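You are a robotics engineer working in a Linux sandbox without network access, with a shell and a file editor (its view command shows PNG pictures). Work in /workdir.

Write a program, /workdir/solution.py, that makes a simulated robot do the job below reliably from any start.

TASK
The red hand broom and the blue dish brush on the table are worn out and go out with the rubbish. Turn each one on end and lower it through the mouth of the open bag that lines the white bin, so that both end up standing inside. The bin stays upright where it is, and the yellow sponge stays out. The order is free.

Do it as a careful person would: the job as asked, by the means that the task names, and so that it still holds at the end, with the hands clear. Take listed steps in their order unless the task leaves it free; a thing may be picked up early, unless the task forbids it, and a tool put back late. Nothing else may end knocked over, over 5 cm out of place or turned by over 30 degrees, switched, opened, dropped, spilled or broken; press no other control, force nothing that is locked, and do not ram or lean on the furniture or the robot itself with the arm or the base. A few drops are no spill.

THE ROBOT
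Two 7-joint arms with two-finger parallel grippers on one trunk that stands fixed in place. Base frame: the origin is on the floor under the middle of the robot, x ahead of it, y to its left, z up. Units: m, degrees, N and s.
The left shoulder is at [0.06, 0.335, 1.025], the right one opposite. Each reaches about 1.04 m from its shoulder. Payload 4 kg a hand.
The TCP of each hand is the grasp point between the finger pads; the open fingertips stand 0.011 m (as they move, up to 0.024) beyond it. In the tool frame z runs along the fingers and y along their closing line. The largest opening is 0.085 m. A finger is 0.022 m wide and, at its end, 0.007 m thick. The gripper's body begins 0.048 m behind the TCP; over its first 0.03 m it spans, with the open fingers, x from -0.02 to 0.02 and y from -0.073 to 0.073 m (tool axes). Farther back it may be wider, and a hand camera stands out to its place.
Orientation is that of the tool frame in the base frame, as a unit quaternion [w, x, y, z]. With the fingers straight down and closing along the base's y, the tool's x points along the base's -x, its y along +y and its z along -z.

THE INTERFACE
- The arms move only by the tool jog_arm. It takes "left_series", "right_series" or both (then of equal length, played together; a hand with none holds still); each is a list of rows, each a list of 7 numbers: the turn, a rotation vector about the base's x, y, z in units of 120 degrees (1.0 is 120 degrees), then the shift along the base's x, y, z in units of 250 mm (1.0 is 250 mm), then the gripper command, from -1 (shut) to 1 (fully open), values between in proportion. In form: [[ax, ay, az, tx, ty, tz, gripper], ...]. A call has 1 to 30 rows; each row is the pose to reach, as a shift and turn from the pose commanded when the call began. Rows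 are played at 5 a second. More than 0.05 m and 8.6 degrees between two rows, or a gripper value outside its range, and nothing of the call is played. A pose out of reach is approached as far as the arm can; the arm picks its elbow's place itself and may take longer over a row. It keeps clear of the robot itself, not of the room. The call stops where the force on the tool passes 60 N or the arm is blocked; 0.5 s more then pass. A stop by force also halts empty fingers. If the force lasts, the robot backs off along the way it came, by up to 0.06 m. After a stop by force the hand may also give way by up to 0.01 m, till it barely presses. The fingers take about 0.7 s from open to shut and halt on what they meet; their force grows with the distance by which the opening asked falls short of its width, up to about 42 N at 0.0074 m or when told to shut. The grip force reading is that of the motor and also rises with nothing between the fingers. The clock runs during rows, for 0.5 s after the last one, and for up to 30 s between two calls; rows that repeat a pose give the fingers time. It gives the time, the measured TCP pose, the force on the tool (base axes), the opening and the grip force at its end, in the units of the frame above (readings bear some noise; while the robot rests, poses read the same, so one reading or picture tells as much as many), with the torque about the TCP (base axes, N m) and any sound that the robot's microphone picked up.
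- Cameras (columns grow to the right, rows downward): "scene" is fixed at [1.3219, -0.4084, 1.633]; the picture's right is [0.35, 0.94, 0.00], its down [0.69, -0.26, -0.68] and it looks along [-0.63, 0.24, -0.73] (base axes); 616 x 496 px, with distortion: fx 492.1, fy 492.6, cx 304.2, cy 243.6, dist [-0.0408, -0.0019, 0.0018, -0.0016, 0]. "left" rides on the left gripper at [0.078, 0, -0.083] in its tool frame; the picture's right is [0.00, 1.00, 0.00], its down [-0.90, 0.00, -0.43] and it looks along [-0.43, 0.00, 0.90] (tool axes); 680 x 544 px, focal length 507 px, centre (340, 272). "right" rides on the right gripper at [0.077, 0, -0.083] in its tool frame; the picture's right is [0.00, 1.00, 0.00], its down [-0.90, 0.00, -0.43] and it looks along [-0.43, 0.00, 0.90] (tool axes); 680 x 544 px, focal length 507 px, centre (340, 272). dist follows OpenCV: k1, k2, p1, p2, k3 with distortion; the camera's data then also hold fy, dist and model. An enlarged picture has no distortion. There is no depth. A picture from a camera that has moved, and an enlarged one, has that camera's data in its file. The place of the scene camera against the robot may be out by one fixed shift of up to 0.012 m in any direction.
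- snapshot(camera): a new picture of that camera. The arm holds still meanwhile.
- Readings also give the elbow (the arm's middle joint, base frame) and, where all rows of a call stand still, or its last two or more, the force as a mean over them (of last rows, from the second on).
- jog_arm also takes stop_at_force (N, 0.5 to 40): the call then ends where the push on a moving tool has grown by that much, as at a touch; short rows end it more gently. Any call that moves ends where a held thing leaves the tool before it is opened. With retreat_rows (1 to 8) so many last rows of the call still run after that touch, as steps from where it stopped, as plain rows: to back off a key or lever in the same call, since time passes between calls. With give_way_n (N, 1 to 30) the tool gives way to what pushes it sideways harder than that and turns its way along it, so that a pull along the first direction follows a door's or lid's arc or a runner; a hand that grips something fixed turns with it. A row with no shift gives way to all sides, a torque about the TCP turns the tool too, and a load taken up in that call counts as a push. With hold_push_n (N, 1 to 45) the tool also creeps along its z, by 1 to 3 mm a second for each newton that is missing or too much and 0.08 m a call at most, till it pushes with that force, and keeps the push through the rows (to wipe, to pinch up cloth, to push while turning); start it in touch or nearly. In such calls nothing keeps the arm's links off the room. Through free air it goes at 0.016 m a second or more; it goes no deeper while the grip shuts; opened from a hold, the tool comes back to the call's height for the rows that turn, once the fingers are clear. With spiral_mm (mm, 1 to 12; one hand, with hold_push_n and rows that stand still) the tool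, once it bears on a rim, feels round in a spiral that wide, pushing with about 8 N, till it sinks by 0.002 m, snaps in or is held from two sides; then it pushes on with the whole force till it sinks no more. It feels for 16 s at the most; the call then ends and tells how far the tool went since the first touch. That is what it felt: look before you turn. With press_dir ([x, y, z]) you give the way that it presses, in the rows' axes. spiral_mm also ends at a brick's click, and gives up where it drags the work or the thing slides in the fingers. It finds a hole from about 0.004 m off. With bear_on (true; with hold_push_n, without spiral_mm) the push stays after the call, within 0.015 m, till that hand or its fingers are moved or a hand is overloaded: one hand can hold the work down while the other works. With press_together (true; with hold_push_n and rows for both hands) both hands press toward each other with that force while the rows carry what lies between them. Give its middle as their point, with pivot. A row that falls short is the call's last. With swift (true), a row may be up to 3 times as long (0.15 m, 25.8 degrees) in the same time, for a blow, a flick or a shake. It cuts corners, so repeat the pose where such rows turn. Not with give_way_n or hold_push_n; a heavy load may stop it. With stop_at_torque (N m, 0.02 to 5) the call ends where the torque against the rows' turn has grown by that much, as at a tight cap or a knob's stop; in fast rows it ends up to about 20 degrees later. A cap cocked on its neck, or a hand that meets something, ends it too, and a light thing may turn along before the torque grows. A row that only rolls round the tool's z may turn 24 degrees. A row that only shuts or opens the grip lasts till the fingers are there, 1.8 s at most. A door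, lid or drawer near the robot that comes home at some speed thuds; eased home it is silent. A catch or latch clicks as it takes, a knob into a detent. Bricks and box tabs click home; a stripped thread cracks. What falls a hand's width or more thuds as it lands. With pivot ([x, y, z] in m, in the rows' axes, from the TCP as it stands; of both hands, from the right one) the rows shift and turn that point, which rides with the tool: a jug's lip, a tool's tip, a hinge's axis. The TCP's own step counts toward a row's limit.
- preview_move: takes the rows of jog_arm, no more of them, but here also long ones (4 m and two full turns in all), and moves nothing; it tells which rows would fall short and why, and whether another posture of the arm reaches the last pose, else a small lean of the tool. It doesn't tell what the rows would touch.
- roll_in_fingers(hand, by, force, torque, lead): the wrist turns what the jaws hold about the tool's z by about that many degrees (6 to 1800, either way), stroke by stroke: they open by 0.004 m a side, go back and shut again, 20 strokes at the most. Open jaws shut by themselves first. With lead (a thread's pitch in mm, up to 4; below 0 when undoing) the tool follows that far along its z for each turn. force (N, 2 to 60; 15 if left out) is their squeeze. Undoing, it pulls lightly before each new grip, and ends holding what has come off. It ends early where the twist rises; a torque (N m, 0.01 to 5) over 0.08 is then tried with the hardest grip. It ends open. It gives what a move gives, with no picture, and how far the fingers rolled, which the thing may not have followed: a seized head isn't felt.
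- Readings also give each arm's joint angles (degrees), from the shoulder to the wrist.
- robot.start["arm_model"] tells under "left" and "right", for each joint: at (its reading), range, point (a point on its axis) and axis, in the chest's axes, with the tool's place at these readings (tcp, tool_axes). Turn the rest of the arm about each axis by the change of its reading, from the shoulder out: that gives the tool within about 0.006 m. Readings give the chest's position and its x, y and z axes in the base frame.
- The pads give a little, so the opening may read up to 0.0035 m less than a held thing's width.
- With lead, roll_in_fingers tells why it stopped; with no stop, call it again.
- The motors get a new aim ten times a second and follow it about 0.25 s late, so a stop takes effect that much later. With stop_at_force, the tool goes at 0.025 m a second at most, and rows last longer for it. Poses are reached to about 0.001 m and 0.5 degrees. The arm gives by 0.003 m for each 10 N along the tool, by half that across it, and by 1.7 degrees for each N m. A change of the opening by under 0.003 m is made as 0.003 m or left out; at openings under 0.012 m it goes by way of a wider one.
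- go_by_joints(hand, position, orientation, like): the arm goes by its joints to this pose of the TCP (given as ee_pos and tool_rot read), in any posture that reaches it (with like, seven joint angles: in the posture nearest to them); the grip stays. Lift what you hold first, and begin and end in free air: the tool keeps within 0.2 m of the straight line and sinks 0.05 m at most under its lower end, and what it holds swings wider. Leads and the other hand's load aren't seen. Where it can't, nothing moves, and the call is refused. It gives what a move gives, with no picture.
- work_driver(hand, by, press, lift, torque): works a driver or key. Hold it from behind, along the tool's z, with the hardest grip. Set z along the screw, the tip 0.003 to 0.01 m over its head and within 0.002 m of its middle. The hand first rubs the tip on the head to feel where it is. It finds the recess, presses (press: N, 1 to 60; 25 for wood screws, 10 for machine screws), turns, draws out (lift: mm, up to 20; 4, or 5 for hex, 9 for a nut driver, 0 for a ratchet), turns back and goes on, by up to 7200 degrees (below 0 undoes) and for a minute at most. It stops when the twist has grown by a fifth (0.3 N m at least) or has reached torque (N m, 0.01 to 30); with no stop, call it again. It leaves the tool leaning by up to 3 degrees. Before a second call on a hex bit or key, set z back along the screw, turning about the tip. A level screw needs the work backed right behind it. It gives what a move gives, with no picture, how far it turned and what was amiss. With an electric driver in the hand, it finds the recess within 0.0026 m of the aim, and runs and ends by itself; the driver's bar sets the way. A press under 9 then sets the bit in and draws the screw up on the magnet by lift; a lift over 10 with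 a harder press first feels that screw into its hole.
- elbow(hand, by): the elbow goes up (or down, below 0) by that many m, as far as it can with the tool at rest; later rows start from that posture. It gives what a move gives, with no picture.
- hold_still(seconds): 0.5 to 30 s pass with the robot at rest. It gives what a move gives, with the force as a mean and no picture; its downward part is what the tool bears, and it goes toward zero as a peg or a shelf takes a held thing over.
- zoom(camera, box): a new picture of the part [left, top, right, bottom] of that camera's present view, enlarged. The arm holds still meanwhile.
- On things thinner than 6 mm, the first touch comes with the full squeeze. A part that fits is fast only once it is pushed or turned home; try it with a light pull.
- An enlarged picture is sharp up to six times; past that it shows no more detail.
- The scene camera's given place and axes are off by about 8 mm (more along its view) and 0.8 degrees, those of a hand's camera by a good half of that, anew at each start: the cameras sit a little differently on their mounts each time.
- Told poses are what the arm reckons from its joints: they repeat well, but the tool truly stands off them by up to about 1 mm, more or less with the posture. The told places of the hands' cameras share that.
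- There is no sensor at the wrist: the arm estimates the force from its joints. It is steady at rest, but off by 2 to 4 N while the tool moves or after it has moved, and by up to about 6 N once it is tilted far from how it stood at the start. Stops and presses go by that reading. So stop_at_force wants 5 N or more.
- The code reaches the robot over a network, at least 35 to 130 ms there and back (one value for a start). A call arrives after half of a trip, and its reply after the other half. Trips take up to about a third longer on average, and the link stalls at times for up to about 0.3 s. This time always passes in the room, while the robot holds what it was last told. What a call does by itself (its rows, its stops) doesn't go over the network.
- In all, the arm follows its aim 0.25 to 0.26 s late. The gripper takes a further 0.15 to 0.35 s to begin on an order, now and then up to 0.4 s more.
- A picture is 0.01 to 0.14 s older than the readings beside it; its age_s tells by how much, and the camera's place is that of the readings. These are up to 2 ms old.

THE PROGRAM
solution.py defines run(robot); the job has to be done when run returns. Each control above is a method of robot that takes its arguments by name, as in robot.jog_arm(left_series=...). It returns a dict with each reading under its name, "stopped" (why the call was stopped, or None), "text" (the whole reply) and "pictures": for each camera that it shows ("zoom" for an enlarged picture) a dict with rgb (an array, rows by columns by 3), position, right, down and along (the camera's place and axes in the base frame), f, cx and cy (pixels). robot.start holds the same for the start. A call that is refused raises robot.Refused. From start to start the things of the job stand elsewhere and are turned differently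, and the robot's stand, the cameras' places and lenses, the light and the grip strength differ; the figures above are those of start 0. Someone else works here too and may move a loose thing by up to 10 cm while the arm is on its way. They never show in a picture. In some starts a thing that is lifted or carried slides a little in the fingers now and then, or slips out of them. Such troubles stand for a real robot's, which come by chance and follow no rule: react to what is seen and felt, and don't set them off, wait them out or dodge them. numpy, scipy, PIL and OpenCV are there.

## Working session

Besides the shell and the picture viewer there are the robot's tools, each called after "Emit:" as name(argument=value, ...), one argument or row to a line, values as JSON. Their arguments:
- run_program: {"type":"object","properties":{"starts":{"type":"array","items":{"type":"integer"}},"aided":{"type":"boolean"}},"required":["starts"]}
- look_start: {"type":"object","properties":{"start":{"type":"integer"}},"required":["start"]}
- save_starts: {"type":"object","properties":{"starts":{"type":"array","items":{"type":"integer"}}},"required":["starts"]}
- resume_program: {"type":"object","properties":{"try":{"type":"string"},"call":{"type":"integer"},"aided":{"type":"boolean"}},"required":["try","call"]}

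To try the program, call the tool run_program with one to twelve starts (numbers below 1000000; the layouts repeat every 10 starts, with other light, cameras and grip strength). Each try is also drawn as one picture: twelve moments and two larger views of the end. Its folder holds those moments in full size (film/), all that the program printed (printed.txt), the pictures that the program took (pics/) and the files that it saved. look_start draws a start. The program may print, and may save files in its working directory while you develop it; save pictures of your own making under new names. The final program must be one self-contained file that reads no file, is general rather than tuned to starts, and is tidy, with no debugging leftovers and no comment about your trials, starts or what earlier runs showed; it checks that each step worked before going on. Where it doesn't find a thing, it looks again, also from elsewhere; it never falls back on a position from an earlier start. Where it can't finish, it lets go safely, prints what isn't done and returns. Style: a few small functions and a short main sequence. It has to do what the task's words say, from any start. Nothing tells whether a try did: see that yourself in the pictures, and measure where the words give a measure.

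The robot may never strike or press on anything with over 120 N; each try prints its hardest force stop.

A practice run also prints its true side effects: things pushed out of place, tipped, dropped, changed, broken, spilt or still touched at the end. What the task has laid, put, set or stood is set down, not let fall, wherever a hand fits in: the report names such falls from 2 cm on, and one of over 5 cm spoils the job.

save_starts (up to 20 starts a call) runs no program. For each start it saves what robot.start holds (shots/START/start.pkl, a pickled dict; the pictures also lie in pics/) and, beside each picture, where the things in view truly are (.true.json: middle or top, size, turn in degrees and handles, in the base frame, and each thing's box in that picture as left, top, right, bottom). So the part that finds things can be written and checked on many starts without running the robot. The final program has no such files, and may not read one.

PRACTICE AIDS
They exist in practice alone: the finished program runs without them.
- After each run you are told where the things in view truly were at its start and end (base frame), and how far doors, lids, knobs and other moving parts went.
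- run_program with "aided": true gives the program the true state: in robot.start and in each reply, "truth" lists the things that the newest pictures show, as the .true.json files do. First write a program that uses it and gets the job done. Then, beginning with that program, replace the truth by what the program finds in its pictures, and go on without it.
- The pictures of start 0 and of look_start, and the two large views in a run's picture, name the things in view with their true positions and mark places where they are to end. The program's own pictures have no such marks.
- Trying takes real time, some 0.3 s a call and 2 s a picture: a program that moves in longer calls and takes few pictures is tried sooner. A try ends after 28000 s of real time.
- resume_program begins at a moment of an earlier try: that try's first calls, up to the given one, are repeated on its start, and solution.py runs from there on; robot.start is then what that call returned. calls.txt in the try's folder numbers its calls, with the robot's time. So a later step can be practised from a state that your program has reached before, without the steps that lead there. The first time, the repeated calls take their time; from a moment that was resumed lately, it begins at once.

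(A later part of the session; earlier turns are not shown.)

```bash
cd /workdir; cat dev/build.sh; wc -l dev/p*.py; cat dev/p1_model.py dev/p2_plan.py
```

```text
#!/bin/bash
cd /workdir/dev
if [ "$1" = final ]; then cat p1_model.py p2_plan.py p3_vision.py p4_rig.py p5_job.py | grep -v 'DEBUG' > ../solution.py
else cat p1_model.py p2_plan.py p3_vision.py p4_rig.py p5_job.py dbg.py $@ > ../solution.py; fi
python3 -m py_compile ../solution.py && wc -l ../solution.py
  231 dev/p1_model.py
  313 dev/p2_plan.py
  270 dev/p3_vision.py
   95 dev/p4_rig.py
  285 dev/p5_job.py
 1194 total
"""Stand the red hand broom and the blue dish brush on end in the lined bin.

Each tool is taken at a slant by the end of its handle, so that the hand can follow it through
the mouth of the bag and set it down on the bottom. A tool that cannot be taken like that is
first laid down again, turned, on a free part of the table; one that no hand can grasp at all is
drawn into the open with the fingertips.
"""
from contextlib import contextmanager, suppress
from dataclasses import dataclass, field, replace
from functools import partial
from itertools import product

import cv2
import numpy as np
from scipy.spatial.transform import Rotation
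from scipy.special import expit

# ---------------------------------------------------------------- shapes (m); balls are x, y, z, r

TABLE_Z, BOTTOM_Z, RIM_Z = 0.75, 0.754, 1.11
MOUTH = np.array([0.131, 0.096])                   # inner half sizes of the bin at its rim
CORNERS = np.array(list(product((1, -1), repeat=2)))
NOOKS = CORNERS * (0.11, 0.075)                    # where a handle rests in a corner of the bin
TAPER, CORNER, CUFF = 0.028, 0.035, 0.014
WORK_AREA = np.array([[0.63, -0.53], [1.0, 0.53]])  # the part of the table that things are laid on
FALL_AREA = np.array([[0.58, -0.64], [0.96, 0.64]])  # the part from which they can be picked up again
SIDE_WALL_Y = -0.70
UP = np.array([0.0, 0.0, 1.0])
HANDS = ("left", "right")
CAMERAS = {"left": 0.002, "right": 0.002, "scene": 0.02}   # how far each may sit off its told place
RNG = np.random.default_rng(0)


def chain(*knots, step):
    """Balls in a row through the given ones."""
    runs = [np.linspace(a, b, int(np.linalg.norm(np.subtract(a, b)[:3]) / step) + 1, endpoint=False)
            for a, b in zip(knots, knots[1:])]
    return np.vstack(runs + [knots[-1]])


def mirrored(balls):
    return np.vstack([balls, np.multiply(balls, [1, -1, 1, 1])])


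def hand_balls(opening):
    y = opening / 2
    side = [(0.008, y + 0.004, 0.02, 0.0035), (-0.008, y + 0.004, 0.02, 0.0035), (0, y + 0.005, 0.003, 0.012),
            (0, y + 0.01, -0.016, 0.015), (0, y / 2 + 0.033, -0.037, 0.017), (0, y / 4 + 0.044, -0.057, 0.018),
            (0, 0.053, -0.078, 0.018), (0, 0.02, -0.075, 0.025), (0.065, 0.033, -0.154, 0.018)]
    camera = [(0.081, 0, -0.1, 0.02), (0.055, 0, -0.115, 0.01), (0.065, 0, -0.154, 0.018), (-0.04, 0, -0.103, 0.021)]
    wrist = chain((0, 0, -0.125, 0.04), (0, 0, -0.275, 0.04), (0, 0, -0.31, 0.055), step=0.026)
    return np.vstack([mirrored(side), camera, wrist])


@dataclass(eq=False)
class Tool:
    """A brush in its own frame: x runs from the handle to the head, the bristles point along -z."""
    name: str
    colour: str
    ribs: list             # rows of balls that, with their mirror images, make up the plastic
    bristles: np.ndarray
    rolls: tuple           # how it can be rolled when it lies on the table
    handle_end: tuple      # where it is held to be put into the bin
    holds: list            # where it can be held to be laid down again, the best first
    poise: float           # the slope toward its bristles at which it balances on its head
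    leans: bool            # whether it needs a corner of the bin to stay on end
    pose: np.ndarray = None
    misses: list = field(default_factory=list)   # poses in which the fingers did not find it

    def __post_init__(self):
        self.plastic = mirrored(np.vstack([chain(*rib, step=0.007) for rib in self.ribs]))
        self.balls = np.vstack([mirrored(chain(*rib, step=0.03)) for rib in self.ribs] + [self.bristles])

    def propped(self):
        """Whether it leans on something and does not lie."""
        return bool(abs(self.pose[2, 0]) > 0.35)

    def rest(self, roll):
        """The pose in which it lies on the table with that roll, heading along x."""
        poses = pose(turn=euler("YX", np.arange(-15, 15), roll))
        poses = raised(poses, TABLE_Z - lowest(placed(poses, self.balls)))
        return poses[placed(poses, self.balls)[..., 2].mean(-1).argmin()]

    def rests(self):
        """The poses in which it could lie where it is."""
        x, y, heading = place_of(self.pose)
        return [pose([x, y, 0], euler("Z", heading)) @ self.rest(roll) for roll in self.rolls]


def new_tools():
    circle = np.array([(np.cos(a), np.sin(a), 0, 0) for a in np.radians(range(0, 360, 45))])
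    dish = Tool("dish brush", "blue",
                [[(-0.118, 0, -0.0102, 0.0102), (-0.1, 0.003, -0.01, 0.0085), (-0.05, 0.0025, -0.006, 0.0093),
                  (0, 0.0005, 0.005, 0.008), (0.05, 0.001, 0.0133, 0.007), (0.098, 0.004, 0.0103, 0.0085)],
                 list((0.0955, 0, 0.0085, 0.008) + 0.0125 * circle[:5])],
                (0.097, 0, -0.01, 0.01) + 0.015 * circle,
                (0, 100, -100, 150, -150), (-0.095, 0, -0.009),
                [(0.015, 0, 0.008), (-0.04, 0, -0.003), (0.06, 0, 0.013), (-0.095, 0, -0.009)], 0.11, True)
    broom = Tool("hand broom", "red",
                 [[(-0.136, 0, 0.029, 0.006), (-0.12, 0.002, 0.028, 0.009), (-0.002, 0.002, 0.021, 0.0095)],
                  [(-0.014, 0.009, 0.015, 0.008), (0.1, 0.009, 0.015, 0.008), (0.133, 0.005, 0.015, 0.008)]],
                 np.vstack([chain((0, 0, z, 0.018), (0.124, 0, z, 0.018), step=0.03) for z in (-0.021, 0)]),
                 (0, 90, -90, 180), (-0.104, 0, 0.027),
                 [(-0.045, 0, 0.023), (0.03, 0, 0.012), (-0.11, 0, 0.027), (0.1, 0, 0.012)], 0.09, False)
    return [dish, broom]


# ---------------------------------------------------------------- geometry; poses are 4 x 4 matrices

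def pose(position=(0, 0, 0), turn=np.eye(3)):
    position = np.asarray(position, float)
    out = np.zeros(np.broadcast_shapes(position.shape[:-1], np.shape(turn)[:-2]) + (4, 4))
    out[..., :3, :3], out[..., :3, 3], out[..., 3, 3] = turn, position, 1
    return out


def about(axis, degrees):
    """Turns about a unit axis."""
    k, angle = np.cross(np.eye(3), axis), np.radians(degrees)[..., None, None]
    return np.eye(3) + np.sin(angle) * k + (1 - np.cos(angle)) * (k @ k)


def euler(axes, *degrees):
    """Turns about the named axes of the moving frame, one after the other."""
    turn = np.eye(3)
    for axis, angle in zip(axes, degrees):
        turn = turn @ about(np.eye(3)["XYZ".index(axis)], angle)
    return turn


def placed(frame, balls):
    """Balls or points given in a frame (or in many), in the base frame."""
    balls = np.atleast_2d(balls)
    centres = balls[:, :3] @ np.swapaxes(frame[..., :3, :3], -1, -2) + frame[..., None, :3, 3]
    return np.concatenate([centres, np.broadcast_to(balls[:, 3:], centres.shape[:-1] + (balls.shape[1] - 3,))], -1)


def place_of(frame):
    """x, y and heading."""
    return frame[0, 3], frame[1, 3], np.degrees(np.arctan2(frame[1, 0], frame[0, 0]))


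def lowest(balls):
    return (balls[..., 2] - balls[..., 3]).min(-1)


def raised(frame, height):
    return pose(np.multiply.outer(height, UP)) @ frame


def apart(a, b):
    """Distance (m) and angle (degrees) between two poses."""
    turn = Rotation.from_matrix(a[:3, :3] @ b[:3, :3].T)
    return np.linalg.norm(a[:3, 3] - b[:3, 3]), np.degrees(turn.magnitude())


def on_table(point):
    return 0.48 < point[0] < 1.25 and abs(point[1]) < 0.78


def excess(x):
    return np.maximum(x, 0)


def beyond_lining(points, bin_pose):
    """How far points lie outside the bin's inner wall, measured level; below 0 inside."""
    local = np.abs((points[..., :2] - bin_pose[:2, 3]) @ bin_pose[:2, :2])
    inset = TAPER * np.clip((RIM_Z - points[..., 2]) / (RIM_Z - BOTTOM_Z), 0, 1)
    u, v = (local[..., i] - MOUTH[i] + inset + CORNER for i in (0, 1))
    return np.hypot(excess(u), excess(v)) + np.minimum(np.maximum(u, v), 0) - CORNER


def gap_to_bin(balls, bin_pose, keep="outside"):
    """The room that balls have, if they are to stay outside the bin, inside it, or just off its wall."""
    out, above = beyond_lining(balls, bin_pose), balls[..., 2] - RIM_Z
    level = {"outside": out - CUFF, "inside": -out, "wall": np.maximum(out - CUFF, -out)}[keep]
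    return np.where(above > 0, np.hypot(excess(level), above), np.maximum(level, above)) - balls[..., 3]


def gap_between(balls, others):
    squares = (balls[..., :3] ** 2).sum(-1)[..., None] - 2 * balls[..., :3] @ others[:, :3].T + (others[:, :3] ** 2).sum(-1)
    return (np.sqrt(excess(squares)) - others[:, 3]).min(-1, initial=1.0) - balls[..., 3]


@dataclass
class Room:
    """What an arm has to keep clear of."""
    bin_pose: np.ndarray
    things: np.ndarray

    def gap(self, balls):
        wall = balls[..., 1] - balls[..., 3] - SIDE_WALL_Y
        return np.min([wall, gap_to_bin(balls, self.bin_pose), gap_between(balls, self.things)], (0, -1))


class Arm:
    """Kinematics of one arm, for many postures (degrees) at once."""

    def __init__(self, hand, start):
        model = {key: np.array(value) for key, value in start["arm_model"][hand].items()}
        chest = pose(start["chest position"], np.transpose(start["chest axes"]))
        self.hand, self.side = hand, 1 if hand == "left" else -1
        self.zero, self.points = model["at"], placed(chest, model["point"])
        self.axes = [chest[:3, :3] @ axis / np.linalg.norm(axis) for axis in model["axis"]]
        self.tool = chest @ pose(model["tcp"], Rotation.from_matrix(model["tool_axes"].T).as_matrix())
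        self.low, self.high = model["range"].T + [[15, 10, 15, 10, 15, 8, 12], [-15, -10, -15, -6, -15, -8, -12]]

    def reach(self, q):
        """The tool's pose and the elbow's place."""
        frame = np.eye(4)
        for i, (axis, point) in enumerate(zip(self.axes, self.points)):
            turn = about(axis, q[..., i] - self.zero[i])
            frame = frame @ pose(point - turn @ point, turn)
            if i == 3:
                elbow = placed(frame, point)[..., 0, :]
        return frame @ self.tool, elbow

    def body(self, q, opening):
        """The tool's pose, and the hand and forearm as balls."""
        tool, elbow = self.reach(q)
        balls = placed(tool, hand_balls(opening))
        share = np.linspace(0.2, 1, 5)[:, None]
        forearm = balls[..., -1:, :] * (1 - share) + np.insert(elbow, 3, 0.055, -1)[..., None, :] * share
        return tool, np.concatenate([balls, forearm], -2)

    def overrun(self, q):
        return excess(q - self.high) + excess(self.low - q)

    def usual(self, swivel=0, roll=0):
        """A posture with the elbow up, to start a search from."""
        return np.array([-swivel, 25, self.side * 1.2 * swivel, 75, 0, 55, roll], float)


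# ---------------------------------------------------------------- planning

WIDEST, OPEN, RELEASE, HOLDING = 0.085, 0.066, 0.044, 0.024     # finger openings
LIFT, DRAG = 0.06, 0.11                           # how high a tool is lifted; how far it is dragged
MARGIN = 0.014                                    # the room a hand needs
EYE, GAZE = (0.078, 0, -0.083), (-0.43, 0, 0.9)   # place and direction of a hand's camera (tool frame)
LONGEST_REACH = 0.725                             # from the shoulder to the wrist


class Trouble(Exception):
    """A step that did not work."""


class DeadEnd(Trouble):
    """A trouble that trying again does not mend."""


def joined(*parts):
    """Residuals side by side; the first part gives the number of guesses."""
    return np.concatenate([part.reshape(parts[0].shape[:2] + (-1,)) for part in parts], -1)


def descend(residuals, q, rounds=40):
    """Damped least squares from many guesses at once; gives the results and their costs."""
    q = np.array(q, float)
    unit = np.eye(q.shape[1])
    nudges = np.vstack([0 * unit[0], 0.01 * unit])[:, None, :]
    r, damping = residuals(q + nudges), np.full(len(q), 1e-5)
    for _ in range(rounds):
        slope = np.moveaxis(r[1:] - r[0], 0, 1) / 0.01
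        normal = slope @ np.swapaxes(slope, 1, 2) + damping[:, None, None] * unit
        trial = q - np.linalg.solve(normal, slope @ r[0][..., None])[..., 0]
        r_trial = residuals(trial + nudges)
        better = (r_trial[0] ** 2).sum(-1) < (r[0] ** 2).sum(-1)
        q[better], r[:, better] = trial[better], r_trial[:, better]
        damping *= np.where(better, 0.4, 5)
    return q, (r[0] ** 2).sum(-1)


def posture_for(arm, target, seeds=None):
    """A posture with a high elbow that puts the tool at the target, or None."""
    if seeds is None:
        seeds = [arm.usual(swivel, roll) for swivel, roll in product((-35, 0, 35), (-140, 0, 140))]

    def residuals(q):
        tool, elbow = arm.reach(q)
        return joined((tool - target)[..., :3, :] * [0.2, 0.2, 0.2, 1], 0.01 * arm.overrun(q),
                      0.02 * (elbow[..., 2] - 1.45), 1e-5 * q)

    q, cost = descend(residuals, seeds)
    best = q[cost.argmin()]
    distance, angle = apart(arm.reach(best)[0], target)
    return best if distance < 0.003 and angle < 1.5 and arm.overrun(best).max() < 2 else None


def within_reach(arm, tools):
    wrist = tools[..., :3, 3] - 0.31 * tools[..., :3, 2]
    return np.linalg.norm(wrist - arm.points[1], axis=-1) < LONGEST_REACH


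def hover(grasp):
    """The pose above and behind a grasp from which the hand sees the handle and comes down."""
    return pose(0.055 * UP - 0.07 * grasp[..., :3, 2]) @ grasp


def grasps(tool, spot, pitches, camera_sides, skews=(0,), depth=0.0):
    """Hand poses on a spot of the handle, the best first. Pitch is the angle from the fingers' line to the head."""
    point = placed(tool.pose, spot)[0] - depth * UP
    rolls = (0, 12, -12, 22, -22, 32, -32) + (60, -60, 90, -90, 120, -120, 150, -150, 180) * tool.propped()
    skew, roll, pitch, side = np.transpose(list(product(skews, rolls, pitches, camera_sides)))
    turn = euler("ZYXYZ", place_of(tool.pose)[2] + skew, -np.degrees(np.arcsin(tool.pose[2, 0])), roll, 90 + pitch, side)
    poses = pose(point - 0.003 * turn[:, :, 2], turn)
    lift = excess(TABLE_Z + 0.0015 - lowest(placed(poses, hand_balls(OPEN))))
    poses = raised(poses, lift)
    astride = gap_between(placed(poses, hand_balls(OPEN)), placed(tool.pose, tool.balls)).min(-1) > 0.003
    return poses[astride & (lift <= max(0.013, min(0.018, lift[0] + 0.002)))]


def hold_of(tool, grasp):
    """The tool's pose in the hand once the pads have turned it square to their closing line."""
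    along, across = grasp[:3, 1] @ tool.pose[:3, 0], grasp[:3, 1] @ np.cross(UP, tool.pose[:3, 0])
    skew = np.degrees(np.arctan2(along * np.sign(across), abs(across) + 1e-6))
    return np.linalg.inv(pose(grasp[:3, 3], about(UP, skew) @ grasp[:3, :3])) @ tool.pose


def free_grasps(arm, poses, room, opening=OPEN):
    """Which of the grasps are in reach and leave the hand room, on the way down too."""
    way = np.stack([poses, hover(poses), raised(poses, LIFT)])
    balls = placed(way, hand_balls(opening))
    return (within_reach(arm, way) & (room.gap(balls) > MARGIN) & (lowest(balls) > TABLE_Z - 0.002)).all(0)


def approach(arm, grasp, room, opening=OPEN):
    """The posture above a grasp from which the arm can come down to it, or None."""
    low = posture_for(arm, grasp)
    high = None if low is None else posture_for(arm, hover(grasp), [low])
    if high is not None and room.gap(arm.body(np.array([low, high]), opening)[1]).min() > MARGIN - 0.002:
        return high
    return None


def end_grasps(tool):
    """Grasps that point the tool away from the hand's camera, as the way into the bin needs it."""
    if placed(tool.pose, tool.handle_end)[0, 2] > TABLE_Z + 0.04:
        return grasps(tool, tool.handle_end, (54, 47), (0,), depth=0.0095)
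    return grasps(tool, tool.handle_end, (57, 50, 43), (0,))


def plan_end_grasp(arm, tool, room):
    """A grasp on the end of the handle with the posture above it, or None."""
    poses = end_grasps(tool)
    for grasp in poses[free_grasps(arm, poses, room)]:
        q = approach(arm, grasp, room)
        if q is not None:
            return grasp, q
    return None


def better_places(arm, lying, next_grasp, room):
    """Poses on the table in which the arm can take a lying tool by the given grasp, the best first."""
    low, high = WORK_AREA
    x, y, heading = np.transpose(list(product(np.arange(low[0], 0.82, 0.03), np.arange(low[1], high[1], 0.04), range(-180, 180, 15))))
    turn = (heading - place_of(lying.pose)[2] + 180) % 360 - 180
    moves = pose(np.column_stack([x, y, 0 * x]), euler("Z", turn)) @ pose(-lying.pose[:3, 3] * [1, 1, 0])
    balls = placed(moves @ lying.pose, lying.balls)
    feet = balls[:, balls[0, :, 2] - balls[0, :, 3] < TABLE_Z + 0.012, :2]
    room_left = np.minimum(room.gap(balls), room.gap(placed(moves @ next_grasp, hand_balls(OPEN))))
    good = ((feet > low) & (feet < high)).all((1, 2)) & (room_left > 0.04)
    good[good] = free_grasps(arm, pose([0.02, 0, 0]) @ moves[good] @ next_grasp, room)
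    cost = np.hypot(x - lying.pose[0, 3], y - lying.pose[1, 3]) + 2 * excess(0.08 - room_left) + np.abs(x - 0.68)
    cost += 0.001 * (np.abs(turn) + np.abs(heading) + 5 * excess(np.abs(heading) - 60))
    return moves[good][np.argsort(cost[good])] @ lying.pose


def plan_relaying(arms, tool, places, room):
    """A way to lay the tool at one of the places: the arm, its grasp and posture, and the same for the new place; or None."""
    for skews, hold, arm in product([(0,), (22, -22, 42, -42)], tool.holds, arms):
        poses = grasps(tool, hold, (90, 75, 105, 60, 120, 45, 135, 32, 148), (0, 180), skews)
        for grasp in poses[free_grasps(arm, poses, room)][:30]:
            targets = places[:300] @ np.linalg.inv(hold_of(tool, grasp))
            targets = targets[free_grasps(arm, targets, room)][:3]
            q = approach(arm, grasp, room) if len(targets) else None
            for target in () if q is None else targets:
                q_new = approach(arm, target, room)
                if q_new is not None and np.abs(q_new - q).max() < 230:
                    return arm, grasp, q, target, q_new
    return None


def touches(tool):
    """Hand poses in which the shut fingertips just rest on the tool, near the table."""
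    balls, fingers = placed(tool.pose, tool.balls), hand_balls(0)
    spots = placed(tool.pose, tool.holds + [tool.bristles[:, :3].mean(0)])
    spot, heading, pitch = np.transpose(list(product(range(len(spots)), range(-90, 91, 10), (30, 40, 50, 62, 75))))
    turn = euler("ZYZ", heading, 90 + pitch, 180)
    poses = pose(spots[spot] - turn @ fingers[1, :3], turn)
    for _ in range(10):
        gaps = gap_between(placed(poses, fingers), balls)
        poses = raised(poses, excess(-gaps.min(-1)))
    return poses[(gaps[:, 1] < 0.003) & (gaps.min(-1) > -0.001) & (poses[:, 2, 3] < TABLE_Z + 0.1)]


def plan_dragging(arm, tool, room):
    """A way to draw the tool toward the open table under the fingertips: the touch, the posture above it and the shift; or None."""
    poses = touches(tool)
    poses = poses[free_grasps(arm, poses, room, 0)]
    index, heading = np.divmod(np.arange(18 * len(poses)), 18)
    shifts = pose(DRAG * euler("Z", 20 * heading)[..., 0])
    poses, ends, drawn = poses[index], shifts @ poses[index], placed(shifts @ tool.pose, tool.balls)
    good = free_grasps(arm, ends, room, 0) & (drawn[..., 0].min(-1) > FALL_AREA[0, 0]) & (gap_to_bin(drawn, room.bin_pose).min(-1) > 0)
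    cost = np.linalg.norm(drawn[..., :2].mean(-2) - [0.7, 0.36 * arm.side], axis=-1) + 3 * excess(0.02 - room.gap(drawn))
    cost += 0.3 * np.linalg.norm(poses[:, :2, 3] - tool.pose[:2, 3], axis=-1) + 0.03 * poses[:, 2, 2]
    for i in np.flatnonzero(good)[np.argsort(cost[good])][:60]:
        q = approach(arm, poses[i], room, 0)
        if q is not None and approach(arm, ends[i], room, 0) is not None:
            return poses[i], q, shifts[i]
    return None


def sprawl_risk(foot, lean):
    """The chance that a tool let go in the bin ends flat, from its foot and its lean off balance (bin's frame).

    Its handle settles in the corner that it leans to, and its foot slides away if that corner is far."""
    settles = expit(CORNERS * lean[..., None, :] / 0.022).prod(-1)
    slides = expit((np.linalg.norm(NOOKS - foot[..., None, :], axis=-1) - 0.146) / 0.009)
    return (settles * slides).sum(-1)


def plan_insertion(arm, tool, held, bin_pose, contents, near=None):
    """Postures from above the mouth down to the bottom of the bin, the gap left under the tool, and a cost.

    The last part goes straight down, so that the tool stands as planned even if it touches early."""
    head, tail = tool.balls[:, 0].max(), tool.balls[:, 0].min()
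    ends = [(head, 0, 0.01), (tail, 0, 0.01 + tool.poise * (head - tail))]
    nook, facing = np.repeat(NOOKS, 5, 0), euler("Z", 4 * [-80, -40, 0, 40, 80])[:, :, 0]

    def stance(frame):
        foot, top = np.moveaxis(placed(np.linalg.inv(bin_pose) @ frame @ held, ends), -2, 0)
        return foot, (top - foot) / (head - tail)

    def rough(q):
        frame = arm.reach(q)[0]
        foot, axis = stance(frame)
        return joined(foot - (BOTTOM_Z + 0.13) * UP, 0.1 * (axis - UP), 0.04 * (frame[..., :3, 2] - facing),
                      0.02 * arm.overrun(q), 1e-4 * q[..., [2, 4, 6]])

    def fit(q, height, margin):
        frame, body = arm.body(q, RELEASE)
        load = placed(frame @ held, tool.balls)
        gaps = np.concatenate([gap_to_bin(body, bin_pose, "wall"), gap_to_bin(load, bin_pose, "inside") + 0.005], -1)
        crowding = excess(0.03 - gap_between(np.concatenate([body, load], -2), contents))
        foot, axis = stance(frame)
        return foot[..., :2], axis[..., :2], joined(excess(margin - gaps), 12 * excess(0.012 - gaps), 4 * (lowest(load) - height),
                                                    crowding, 0.02 * arm.overrun(q))

    def standing(q):
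        foot, lean, common = fit(q, BOTTOM_Z, 0.022)
        return joined(common, 0.4 * (lean - tool.leans * 0.8 * nook), 0.35 * (foot - 0.2 * nook), 1e-4 * q[..., [2, 4, 6]])

    def leaning(q):
        foot, lean, common = fit(q, BOTTOM_Z, 0.022)
        return joined(common, 0.17 * np.sqrt(sprawl_risk(foot, lean)), 0.05 * lean, 1e-4 * q[..., [2, 4, 6]])

    seeds = descend(rough, [arm.usual()] * len(nook))[0]
    if near is not None:
        seeds[::5] = near
    q, cost = descend(standing, seeds, rounds=60)
    if tool.leans:
        q, cost = descend(leaning, q, rounds=60)
    cost = np.sqrt(cost)
    best = (cost if near is None else cost + 2e-4 * np.abs(q - near).max(-1)).argmin()
    DEBUG.update(corner=nook[best], costs=cost.reshape(4, -1).min(1), stance=fit(q[None, best:best + 1], 0, 0)[:2])
    path, last = [q[best]], arm.reach(q[best])[0]
    bottom = lowest(placed(last @ held, tool.balls))
    for rise in np.linspace(0, RIM_Z + 0.04 - bottom, 14)[1:]:
        def rising(q):
            foot, lean, common = fit(q, bottom + rise, np.interp(rise, (0.06, 0.15), (0.022, 0.035)))
            return joined(common, 8e-4 * (q - path[-1]), 0.03 * lean, 0.1 * foot * (rise > 0.25),
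                          (arm.reach(q)[0] - raised(last, rise)) * (rise < 0.07))

        path.append(descend(rising, [path[-1]], rounds=20)[0][0])
    return np.array(path[::-1]), bottom - BOTTOM_Z, cost[best]


def fall_risk(load, room):
    """The chance that a carried tool, should it slip, would leave the table, get out of reach or hit something.

    On end it topples any way. Held level it falls straight from a small height, but from higher up it swings far back."""
    axis, middle = load[..., 0, :3] - load[..., -1, :3], load[..., :3].mean(-2)
    axis /= np.linalg.norm(axis, axis=-1, keepdims=True)
    height, level, steep = excess(lowest(load) - TABLE_Z)[..., None], axis[..., :2], axis[..., 2:] ** 2
    landing = middle[..., :2] + (0.15 * steep + 0.15 * height) * level
    scatter = np.hypot(0.02 + 0.08 * steep + 0.15 * height * (1 - steep / 2), 0.22 * np.tanh(height / 0.2) * level * (1 - steep))
    margins = np.array([landing - FALL_AREA[0], FALL_AREA[1] - landing])
    astray = (0.5 - 0.5 * np.tanh(margins / scatter)).sum((0, -1))
    aside = np.minimum(beyond_lining(load, room.bin_pose), gap_between(load * [1, 1, 0, 1], room.things * [1, 1, 0, 1]))
    return astray + 0.25 * (1 - np.tanh(aside / scatter.mean(-1, keepdims=True))).mean(-1)


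def plan_route(arm, q0, q1, room, load=None):
    """Postures from q0 to q1 that keep clear of the room; a load (balls, tool frame) is carried where it would fall safely."""
    share, waves = np.linspace(0, 1, 25)[:, None], np.arange(1, 4 if load is None else 7)
    line, bends = q0 + share * (q1 - q0), np.sin(np.pi * share * waves) / waves

    def judge(shape):
        path = line + bends @ shape.reshape(shape.shape[:-1] + (-1, 7))
        frame, balls = arm.body(path, OPEN if load is None else HOLDING)
        risk = 0 * path[..., 0]
        if load is not None:
            carried = placed(frame, load)
            strides = np.linalg.norm(np.gradient(frame, axis=-3) * [0.2, 0.2, 0.2, 1], axis=(-1, -2))
            risk, balls = strides * fall_risk(carried, room), np.concatenate([balls, carried], -2)
        gap = np.minimum(room.gap(balls), lowest(balls) - TABLE_Z + 0.015)
        return path, gap, joined(np.diff(path, axis=-2) / 55, 22 * excess(0.055 - gap) + 120 * excess(0.034 - gap),
                                 10 * np.sqrt(risk), 0.2 * arm.overrun(path))

    for spread in (12, 25, 45):
        shapes = spread * np.linspace(0, 1, 200)[:, None] * RNG.standard_normal((200, 7 * len(waves)))
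        shapes = shapes[np.argsort((judge(shapes[None])[2][0] ** 2).sum(-1))[:3]]
        shapes, cost = descend(lambda shape: judge(shape)[2], shapes, rounds=20)
        DEBUG.update(rc=cost)
        paths, gaps, _ = judge(shapes[None, np.argsort(cost)])
        for path, gap in zip(paths[0], gaps[0]):
            if gap.min() > min(0.025, gap[0] - 0.004, gap[-1] - 0.004):
                return path
    raise Trouble(f"no free way for the {arm.hand} arm")


def lookout(arm, aside=0.0):
    """The posture in which the hand waits, high up, and its camera sees the table."""
    return posture_for(arm, pose([0.48, (0.36 + aside) * arm.side, 1.36], euler("ZYZ", (100 * aside - 12) * arm.side, 128, 180)))


def watching(arm, point, room):
    """A posture near the lookout in which the hand's camera faces a point."""
    home = lookout(arm)

    def residuals(q):
        frame, body = arm.body(q, WIDEST)
        sight = placed(np.linalg.inv(frame), point)[..., 0, :] - EYE
        return joined(0.3 * (sight / np.linalg.norm(sight, axis=-1, keepdims=True) - GAZE), 3 * excess(0.1 - room.gap(body)),
                      0.3 * (frame - arm.reach(home)[0])[..., :3, 3], 0.02 * arm.overrun(q), 5e-4 * (q - home))

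    return descend(residuals, [home])[0][0]


def over_bin(arm, bin_pose):
    """A posture in which the hand's camera sees the bottom of the bin, or None."""
    dx, dy, _ = bin_pose[:3, 3] - arm.points[1]
    heading = pose(bin_pose[:3, 3], euler("Z", np.degrees(np.arctan2(dy, dx))))
    return posture_for(arm, heading @ pose([-0.08, 0, RIM_Z + 0.1], euler("YZ", 136, 180)))
```

```bash
cd /workdir; cat dev/p5_job.py
```

```text
# ---------------------------------------------------------------- the job

STEPS = 24      # the most looks and carries spent on a tool in one go


@contextmanager
def reporting():
    """Prints a trouble and goes on."""
    try:
        yield
    except Trouble as trouble:
        print(trouble)


class Job:
    """The steps of the job, and what is known of the table."""

    def __init__(self, robot):
        self.rig, self.tools, self.binned = Rig(robot), new_tools(), []
        self.bin_pose, self.sponge = pose([0.85, 0, 0]), np.zeros((0, 4))

    def balls_of(self, tools):
        return np.vstack([np.zeros((0, 4))] + [placed(tool.pose, tool.balls) for tool in tools if tool.pose is not None])

    def other(self, arm):
        return next(a for a in self.rig.arms if a is not arm)

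    def room(self, arm, but=None):
        """What is in the way of this arm, apart from one tool."""
        other = self.other(arm)
        lying = self.balls_of(tool for tool in self.tools if tool is not but and tool not in self.binned)
        return Room(self.bin_pose, np.vstack([other.body(self.rig.joints(other), OPEN)[1][::2], self.sponge, lying]))

    def go(self, arm, q):
        """Takes an empty hand to a posture unless it is there."""
        distance, angle = apart(self.rig.tool(arm), arm.reach(q)[0])
        if distance > 0.02 or angle > 8:
            self.rig.travel(arm, q, self.room(arm))

    def withdraw(self, arm, aside=0.0):
        self.go(arm, lookout(arm, aside))

    def prepare(self, arm):
        """Lifts the hand over the height of the bin, turns its camera to the table and calibrates it."""
        start_pose = self.rig.tool(arm)
        back = pose([-0.06, 0, 0.08]) @ start_pose
        self.rig.glide(arm, [back, raised(back, excess(RIM_Z + 0.08 - back[2, 3]))])
        self.withdraw(arm)
        self.rig.calibrate(arm, start_pose)

    def see_table(self, views, tools):
        for tool in tools:
            tool.pose = find_on_table(tool, views, self.bin_pose)
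        sponge = find_sponge(views)
        self.sponge = self.sponge if sponge is None else sponge

    def see_bin(self, views):
        """Follows the bin if it no longer stands where it stood."""
        bin_pose, clarity = find_bin(views, self.bin_pose[:2, 3], (0.12, 0.12))
        if clarity > max(1.3 * CLEAR, 1.7 * cuff_contrast(views, np.array([place_of(self.bin_pose)]))[0]):
            self.bin_pose = bin_pose

    def survey(self, wanted):
        """Finds the bin and the things on the table, from other places too unless the wanted tool plainly lies there."""
        views = []
        for aside in (0.0, 0.13, -0.13):
            for arm in self.rig.arms:
                self.rig.fingers(arm, WIDEST)
                self.withdraw(arm, aside)
            views += self.rig.look()
            bin_pose, clarity = find_bin(views)
            if clarity < CLEAR:
                continue
            self.bin_pose, wanted.pose = bin_pose, None
            self.see_table(views, [tool for tool in self.tools if tool not in self.binned])
            if wanted.pose is None:
                if self.see_inside(self.rig.arms[int(bin_pose[1, 3] < 0)], wanted):
                    return
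            elif aside or wanted.pose[2, 2] > 0.9:
                return
        raise DeadEnd(f"the {wanted.name if clarity >= CLEAR else 'bin'} was not found")

    def come_near(self, arm, tool, grasp, q, opening=OPEN):
        """Goes above a planned grasp and looks again; gives the grasp as the tool lies now, or None if it lies elsewhere."""
        planned = tool.pose
        self.withdraw(self.other(arm))
        self.rig.fingers(arm, OPEN)
        self.rig.travel(arm, q, self.room(arm))
        views = self.rig.look()
        self.see_bin(views)
        self.see_table(views, [tool])
        if tool.pose is None:
            raise Trouble(f"the {tool.name} is out of sight")
        distance, angle = apart(tool.pose, planned)
        grasp = tool.pose @ np.linalg.inv(planned) @ grasp
        room_left = self.room(arm, tool).gap(placed(grasp, hand_balls(opening)))
        return grasp if distance < 0.03 and angle < 10 and room_left > 0.008 else None

    def drag(self, tool, arm, touch, q, shift):
        """Presses lightly on the tool with the shut fingertips and draws it over the table."""
        rig, touch = self.rig, self.come_near(arm, tool, touch, q, 0)
        if touch is not None:
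            rig.fingers(arm, 0)
            rig.move(arm, [raised(touch, 0.03)])
            rig.glide(arm, [raised(touch, -0.015)], stop_at_force=5)
            pressed = rig.tool(arm)
            rig.glide(arm, [pressed] * 6 + [shift @ pressed], 0.3, hold_push_n=9, press_dir=[0, 0, -1])
            rig.glide(arm, [hover(shift @ touch)], 0.6)
            tool.pose = None

    def pick_up(self, arm, tool, grasp, q):
        """Grasps and lifts the tool; gives its pose in the hand, or None if it lies elsewhere by now."""
        rig, grasp = self.rig, self.come_near(arm, tool, grasp, q)
        if grasp is None:
            return None
        held = hold_of(tool, grasp)
        try:
            rig.move(arm, [raised(grasp, 0.04)])
            rig.move(arm, [grasp], stop_at_force=9)
            rig.fingers(arm, 0)
            if apart(np.linalg.inv(self.see_load(arm, tool, held)), np.linalg.inv(held))[0] > 0.025:
                raise Trouble(f"the {tool.name} is not held where it should be")
        except Trouble:
            tool.misses.append(tool.pose)
            rig.fingers(arm, OPEN)
            rig.glide(arm, [hover(grasp)], 0.6)
            raise
        rig.glide(arm, [raised(grasp, LIFT)], 0.5)
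        return self.see_load(arm, tool, held)

    def see_load(self, arm, tool, held, views=None):
        """Checks the hold, and gives the tool's pose in the hand, where it may have slid or swung."""
        if not self.rig.holding(arm):
            raise Trouble(f"the {tool.name} is not in the hand")
        found = find_in_hand(tool, views or self.rig.look(), self.rig.tool(arm), held)
        return held if found is None else found

    def lay_down(self, arm, tool, held, target, q):
        """Carries the tool to a place on the table; wherever it gets, it feels for the table before letting go."""
        rig = self.rig
        try:
            rig.travel(arm, q, self.room(arm, tool), placed(held, tool.balls))
            held = self.see_load(arm, tool, held)
            rig.move(arm, [raised(target, TABLE_Z + 0.025 - lowest(placed(target @ held, tool.balls)))], 0.5)
        finally:
            if rig.holding(arm):
                height = lowest(placed(rig.tool(arm), hand_balls(HOLDING))) - TABLE_Z
                rig.glide(arm, [raised(rig.tool(arm), -height - 0.002)], stop_at_force=6)
                tool.pose = rig.tool(arm) @ held
                rig.fingers(arm, OPEN)
                rig.glide(arm, [hover(rig.tool(arm))], 0.6)
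        self.see_table(rig.look(), [tool])

    def bring_over_mouth(self, arm, tool, held):
        """Turns the tool on end over the bin; gives the way down, planned for the hold and bin as both hands see them there."""
        rig, watcher, contents, near = self.rig, self.other(arm), self.balls_of(self.binned), None
        for _ in range(4):
            path, drop, cost = plan_insertion(arm, tool, held, self.bin_pose, contents, near)
            if drop > 0.03 or cost > 0.3:
                break
            distance, angle = apart(rig.tool(arm), arm.reach(path[0])[0])
            if near is not None and distance < 0.03 and angle < 10:
                return arm.reach(path)[0], held
            rig.travel(arm, path[0], self.room(arm, tool), placed(held, tool.balls))
            self.go(watcher, watching(watcher, (rig.tool(arm) @ held)[:3, 3], self.room(watcher)))
            views, near = rig.look(), path[-1]
            held = self.see_load(arm, tool, held, views)
            self.see_bin(views)
        raise Trouble(f"the hand cannot follow the {tool.name} into the bin")

    def stand_in_bin(self, arm, tool, held):
        """Lowers the tool until it stands on the bottom, lets go and draws the hand out."""
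        rig = self.rig
        for _ in range(2):
            way, held = self.bring_over_mouth(arm, tool, held)
            rig.move(arm, way[:1], 0.5)
            for part, force in ((way[1:5], 8), (way[5:9], 8), (way[9:12], 8), ([*way[12:], raised(way[-1], -0.02)], 6)):
                if rig.glide(arm, part, stop_at_force=force):
                    break
            depth = rig.tool(arm)[2, 3]
            if depth < way[-1][2, 3] + 0.04 or not rig.holding(arm):
                rig.fingers(arm, RELEASE)
            rig.move(arm, [p for p in way[::-1] if p[2, 3] > depth + 0.01] or way[:1], 0.5)
            if not rig.holding(arm):
                if self.see_inside(arm, tool):
                    return
                raise Trouble(f"the {tool.name} does not show in the bin")
        raise Trouble(f"the {tool.name} was held up on its way down")

    def see_inside(self, arm, tool):
        """Looks into the bin from over its mouth, and tells whether the tool is there."""
        q = over_bin(arm, self.bin_pose)
        if q is not None:
            self.withdraw(self.other(arm))
            self.rig.fingers(arm, WIDEST)
            self.rig.travel(arm, q, self.room(arm, tool))
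        views = self.rig.look()
        for other in self.binned:
            found = find_in_bin(other, views, self.bin_pose)
            other.pose = other.pose if found is None else found
        tool.pose = find_in_bin(tool, views, self.bin_pose)
        if tool.pose is not None:
            self.binned.append(tool)
        return tool in self.binned

    def takers(self, tool):
        """The arms that can put the tool into the bin, the one on its side of the bin first."""
        held = np.linalg.inv(end_grasps(tool)[0]) @ tool.pose
        costs = {arm: plan_insertion(arm, tool, held, self.bin_pose, self.balls_of(self.binned))[2] for arm in self.rig.arms}
        able = [arm for arm, cost in costs.items() if cost < max(0.06, 1.3 * min(costs.values()))]
        return sorted(able, key=lambda arm: arm.side * (self.bin_pose[1, 3] - tool.pose[1, 3]))

    def carry(self, tool, arm, grasp, q, *new_place):
        """Takes the tool to a new place on the table, or else into the bin; it is put back if that fails."""
        held = self.pick_up(arm, tool, grasp, q)
        if held is not None and new_place:
            self.lay_down(arm, tool, held, *new_place)
        elif held is not None:
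            try:
                self.stand_in_bin(arm, tool, held)
            finally:
                if self.rig.holding(arm):
                    self.lay_down(arm, tool, held, grasp, q)

    def next_step(self, tool):
        """The step that takes the tool into the bin, else lays it ready for that, else gets it into the open."""
        arms, ways = self.rig.arms, [replace(tool, pose=rest) for rest in tool.rests()] if tool.propped() else [tool]
        takers = self.takers(ways[0])
        for arm in takers:
            plan = plan_end_grasp(arm, tool, self.room(arm, tool))
            if plan:
                return partial(self.carry, tool, arm, *plan)
        ready = [(arm, lying, end_grasps(lying)[0]) for arm, lying in product(takers, ways)]
        in_the_open = [(arm, lying, grasps(lying, tool.holds[0], (90,), (0,))[0]) for arm, lying in product(arms, ways)]
        for arm, lying, next_grasp in ready + in_the_open:
            room = self.room(arm, tool)
            plan = plan_relaying(sorted(arms, key=lambda a: a is not arm), tool, better_places(arm, lying, next_grasp, room), room)
            if plan:
                return partial(self.carry, tool, *plan)
        for arm in sorted(arms, key=lambda a: a.side * (self.bin_pose[1, 3] - tool.pose[1, 3])):
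            plan = plan_dragging(arm, tool, self.room(arm, tool))
            if plan:
                return partial(self.drag, tool, arm, *plan)
        raise DeadEnd(f"no hand can take the {tool.name} where it lies")

    def throw_out(self, tool):
        """Works on a tool until it is in the bin; after each trouble it is looked for anew."""
        tool.pose = None
        for _ in range(STEPS):
            try:
                if tool.pose is None:
                    self.survey(tool)
                else:
                    self.next_step(tool)()
            except Trouble as trouble:
                print(trouble)
                tool.pose = None
                if isinstance(trouble, DeadEnd):
                    return
            if tool in self.binned:
                return

    def finish(self):
        """Draws the hands back and tells what is not done."""
        for arm in self.rig.arms:
            with reporting():
                self.withdraw(arm)
        for tool in self.tools:
            if tool not in self.binned:
                print(f"Not done: the {tool.name} is not in the bin.")
            elif abs(tool.pose[2, 0]) < np.cos(np.radians(50)):
                print(f"Not done: the {tool.name} lies in the bin and does not stand.")


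def run(robot):
    job = Job(robot)
    for arm in job.rig.arms:
        with reporting():
            job.prepare(arm)
    for tool in 2 * job.tools:
        if tool not in job.binned:
            job.throw_out(tool)
    job.finish()
```

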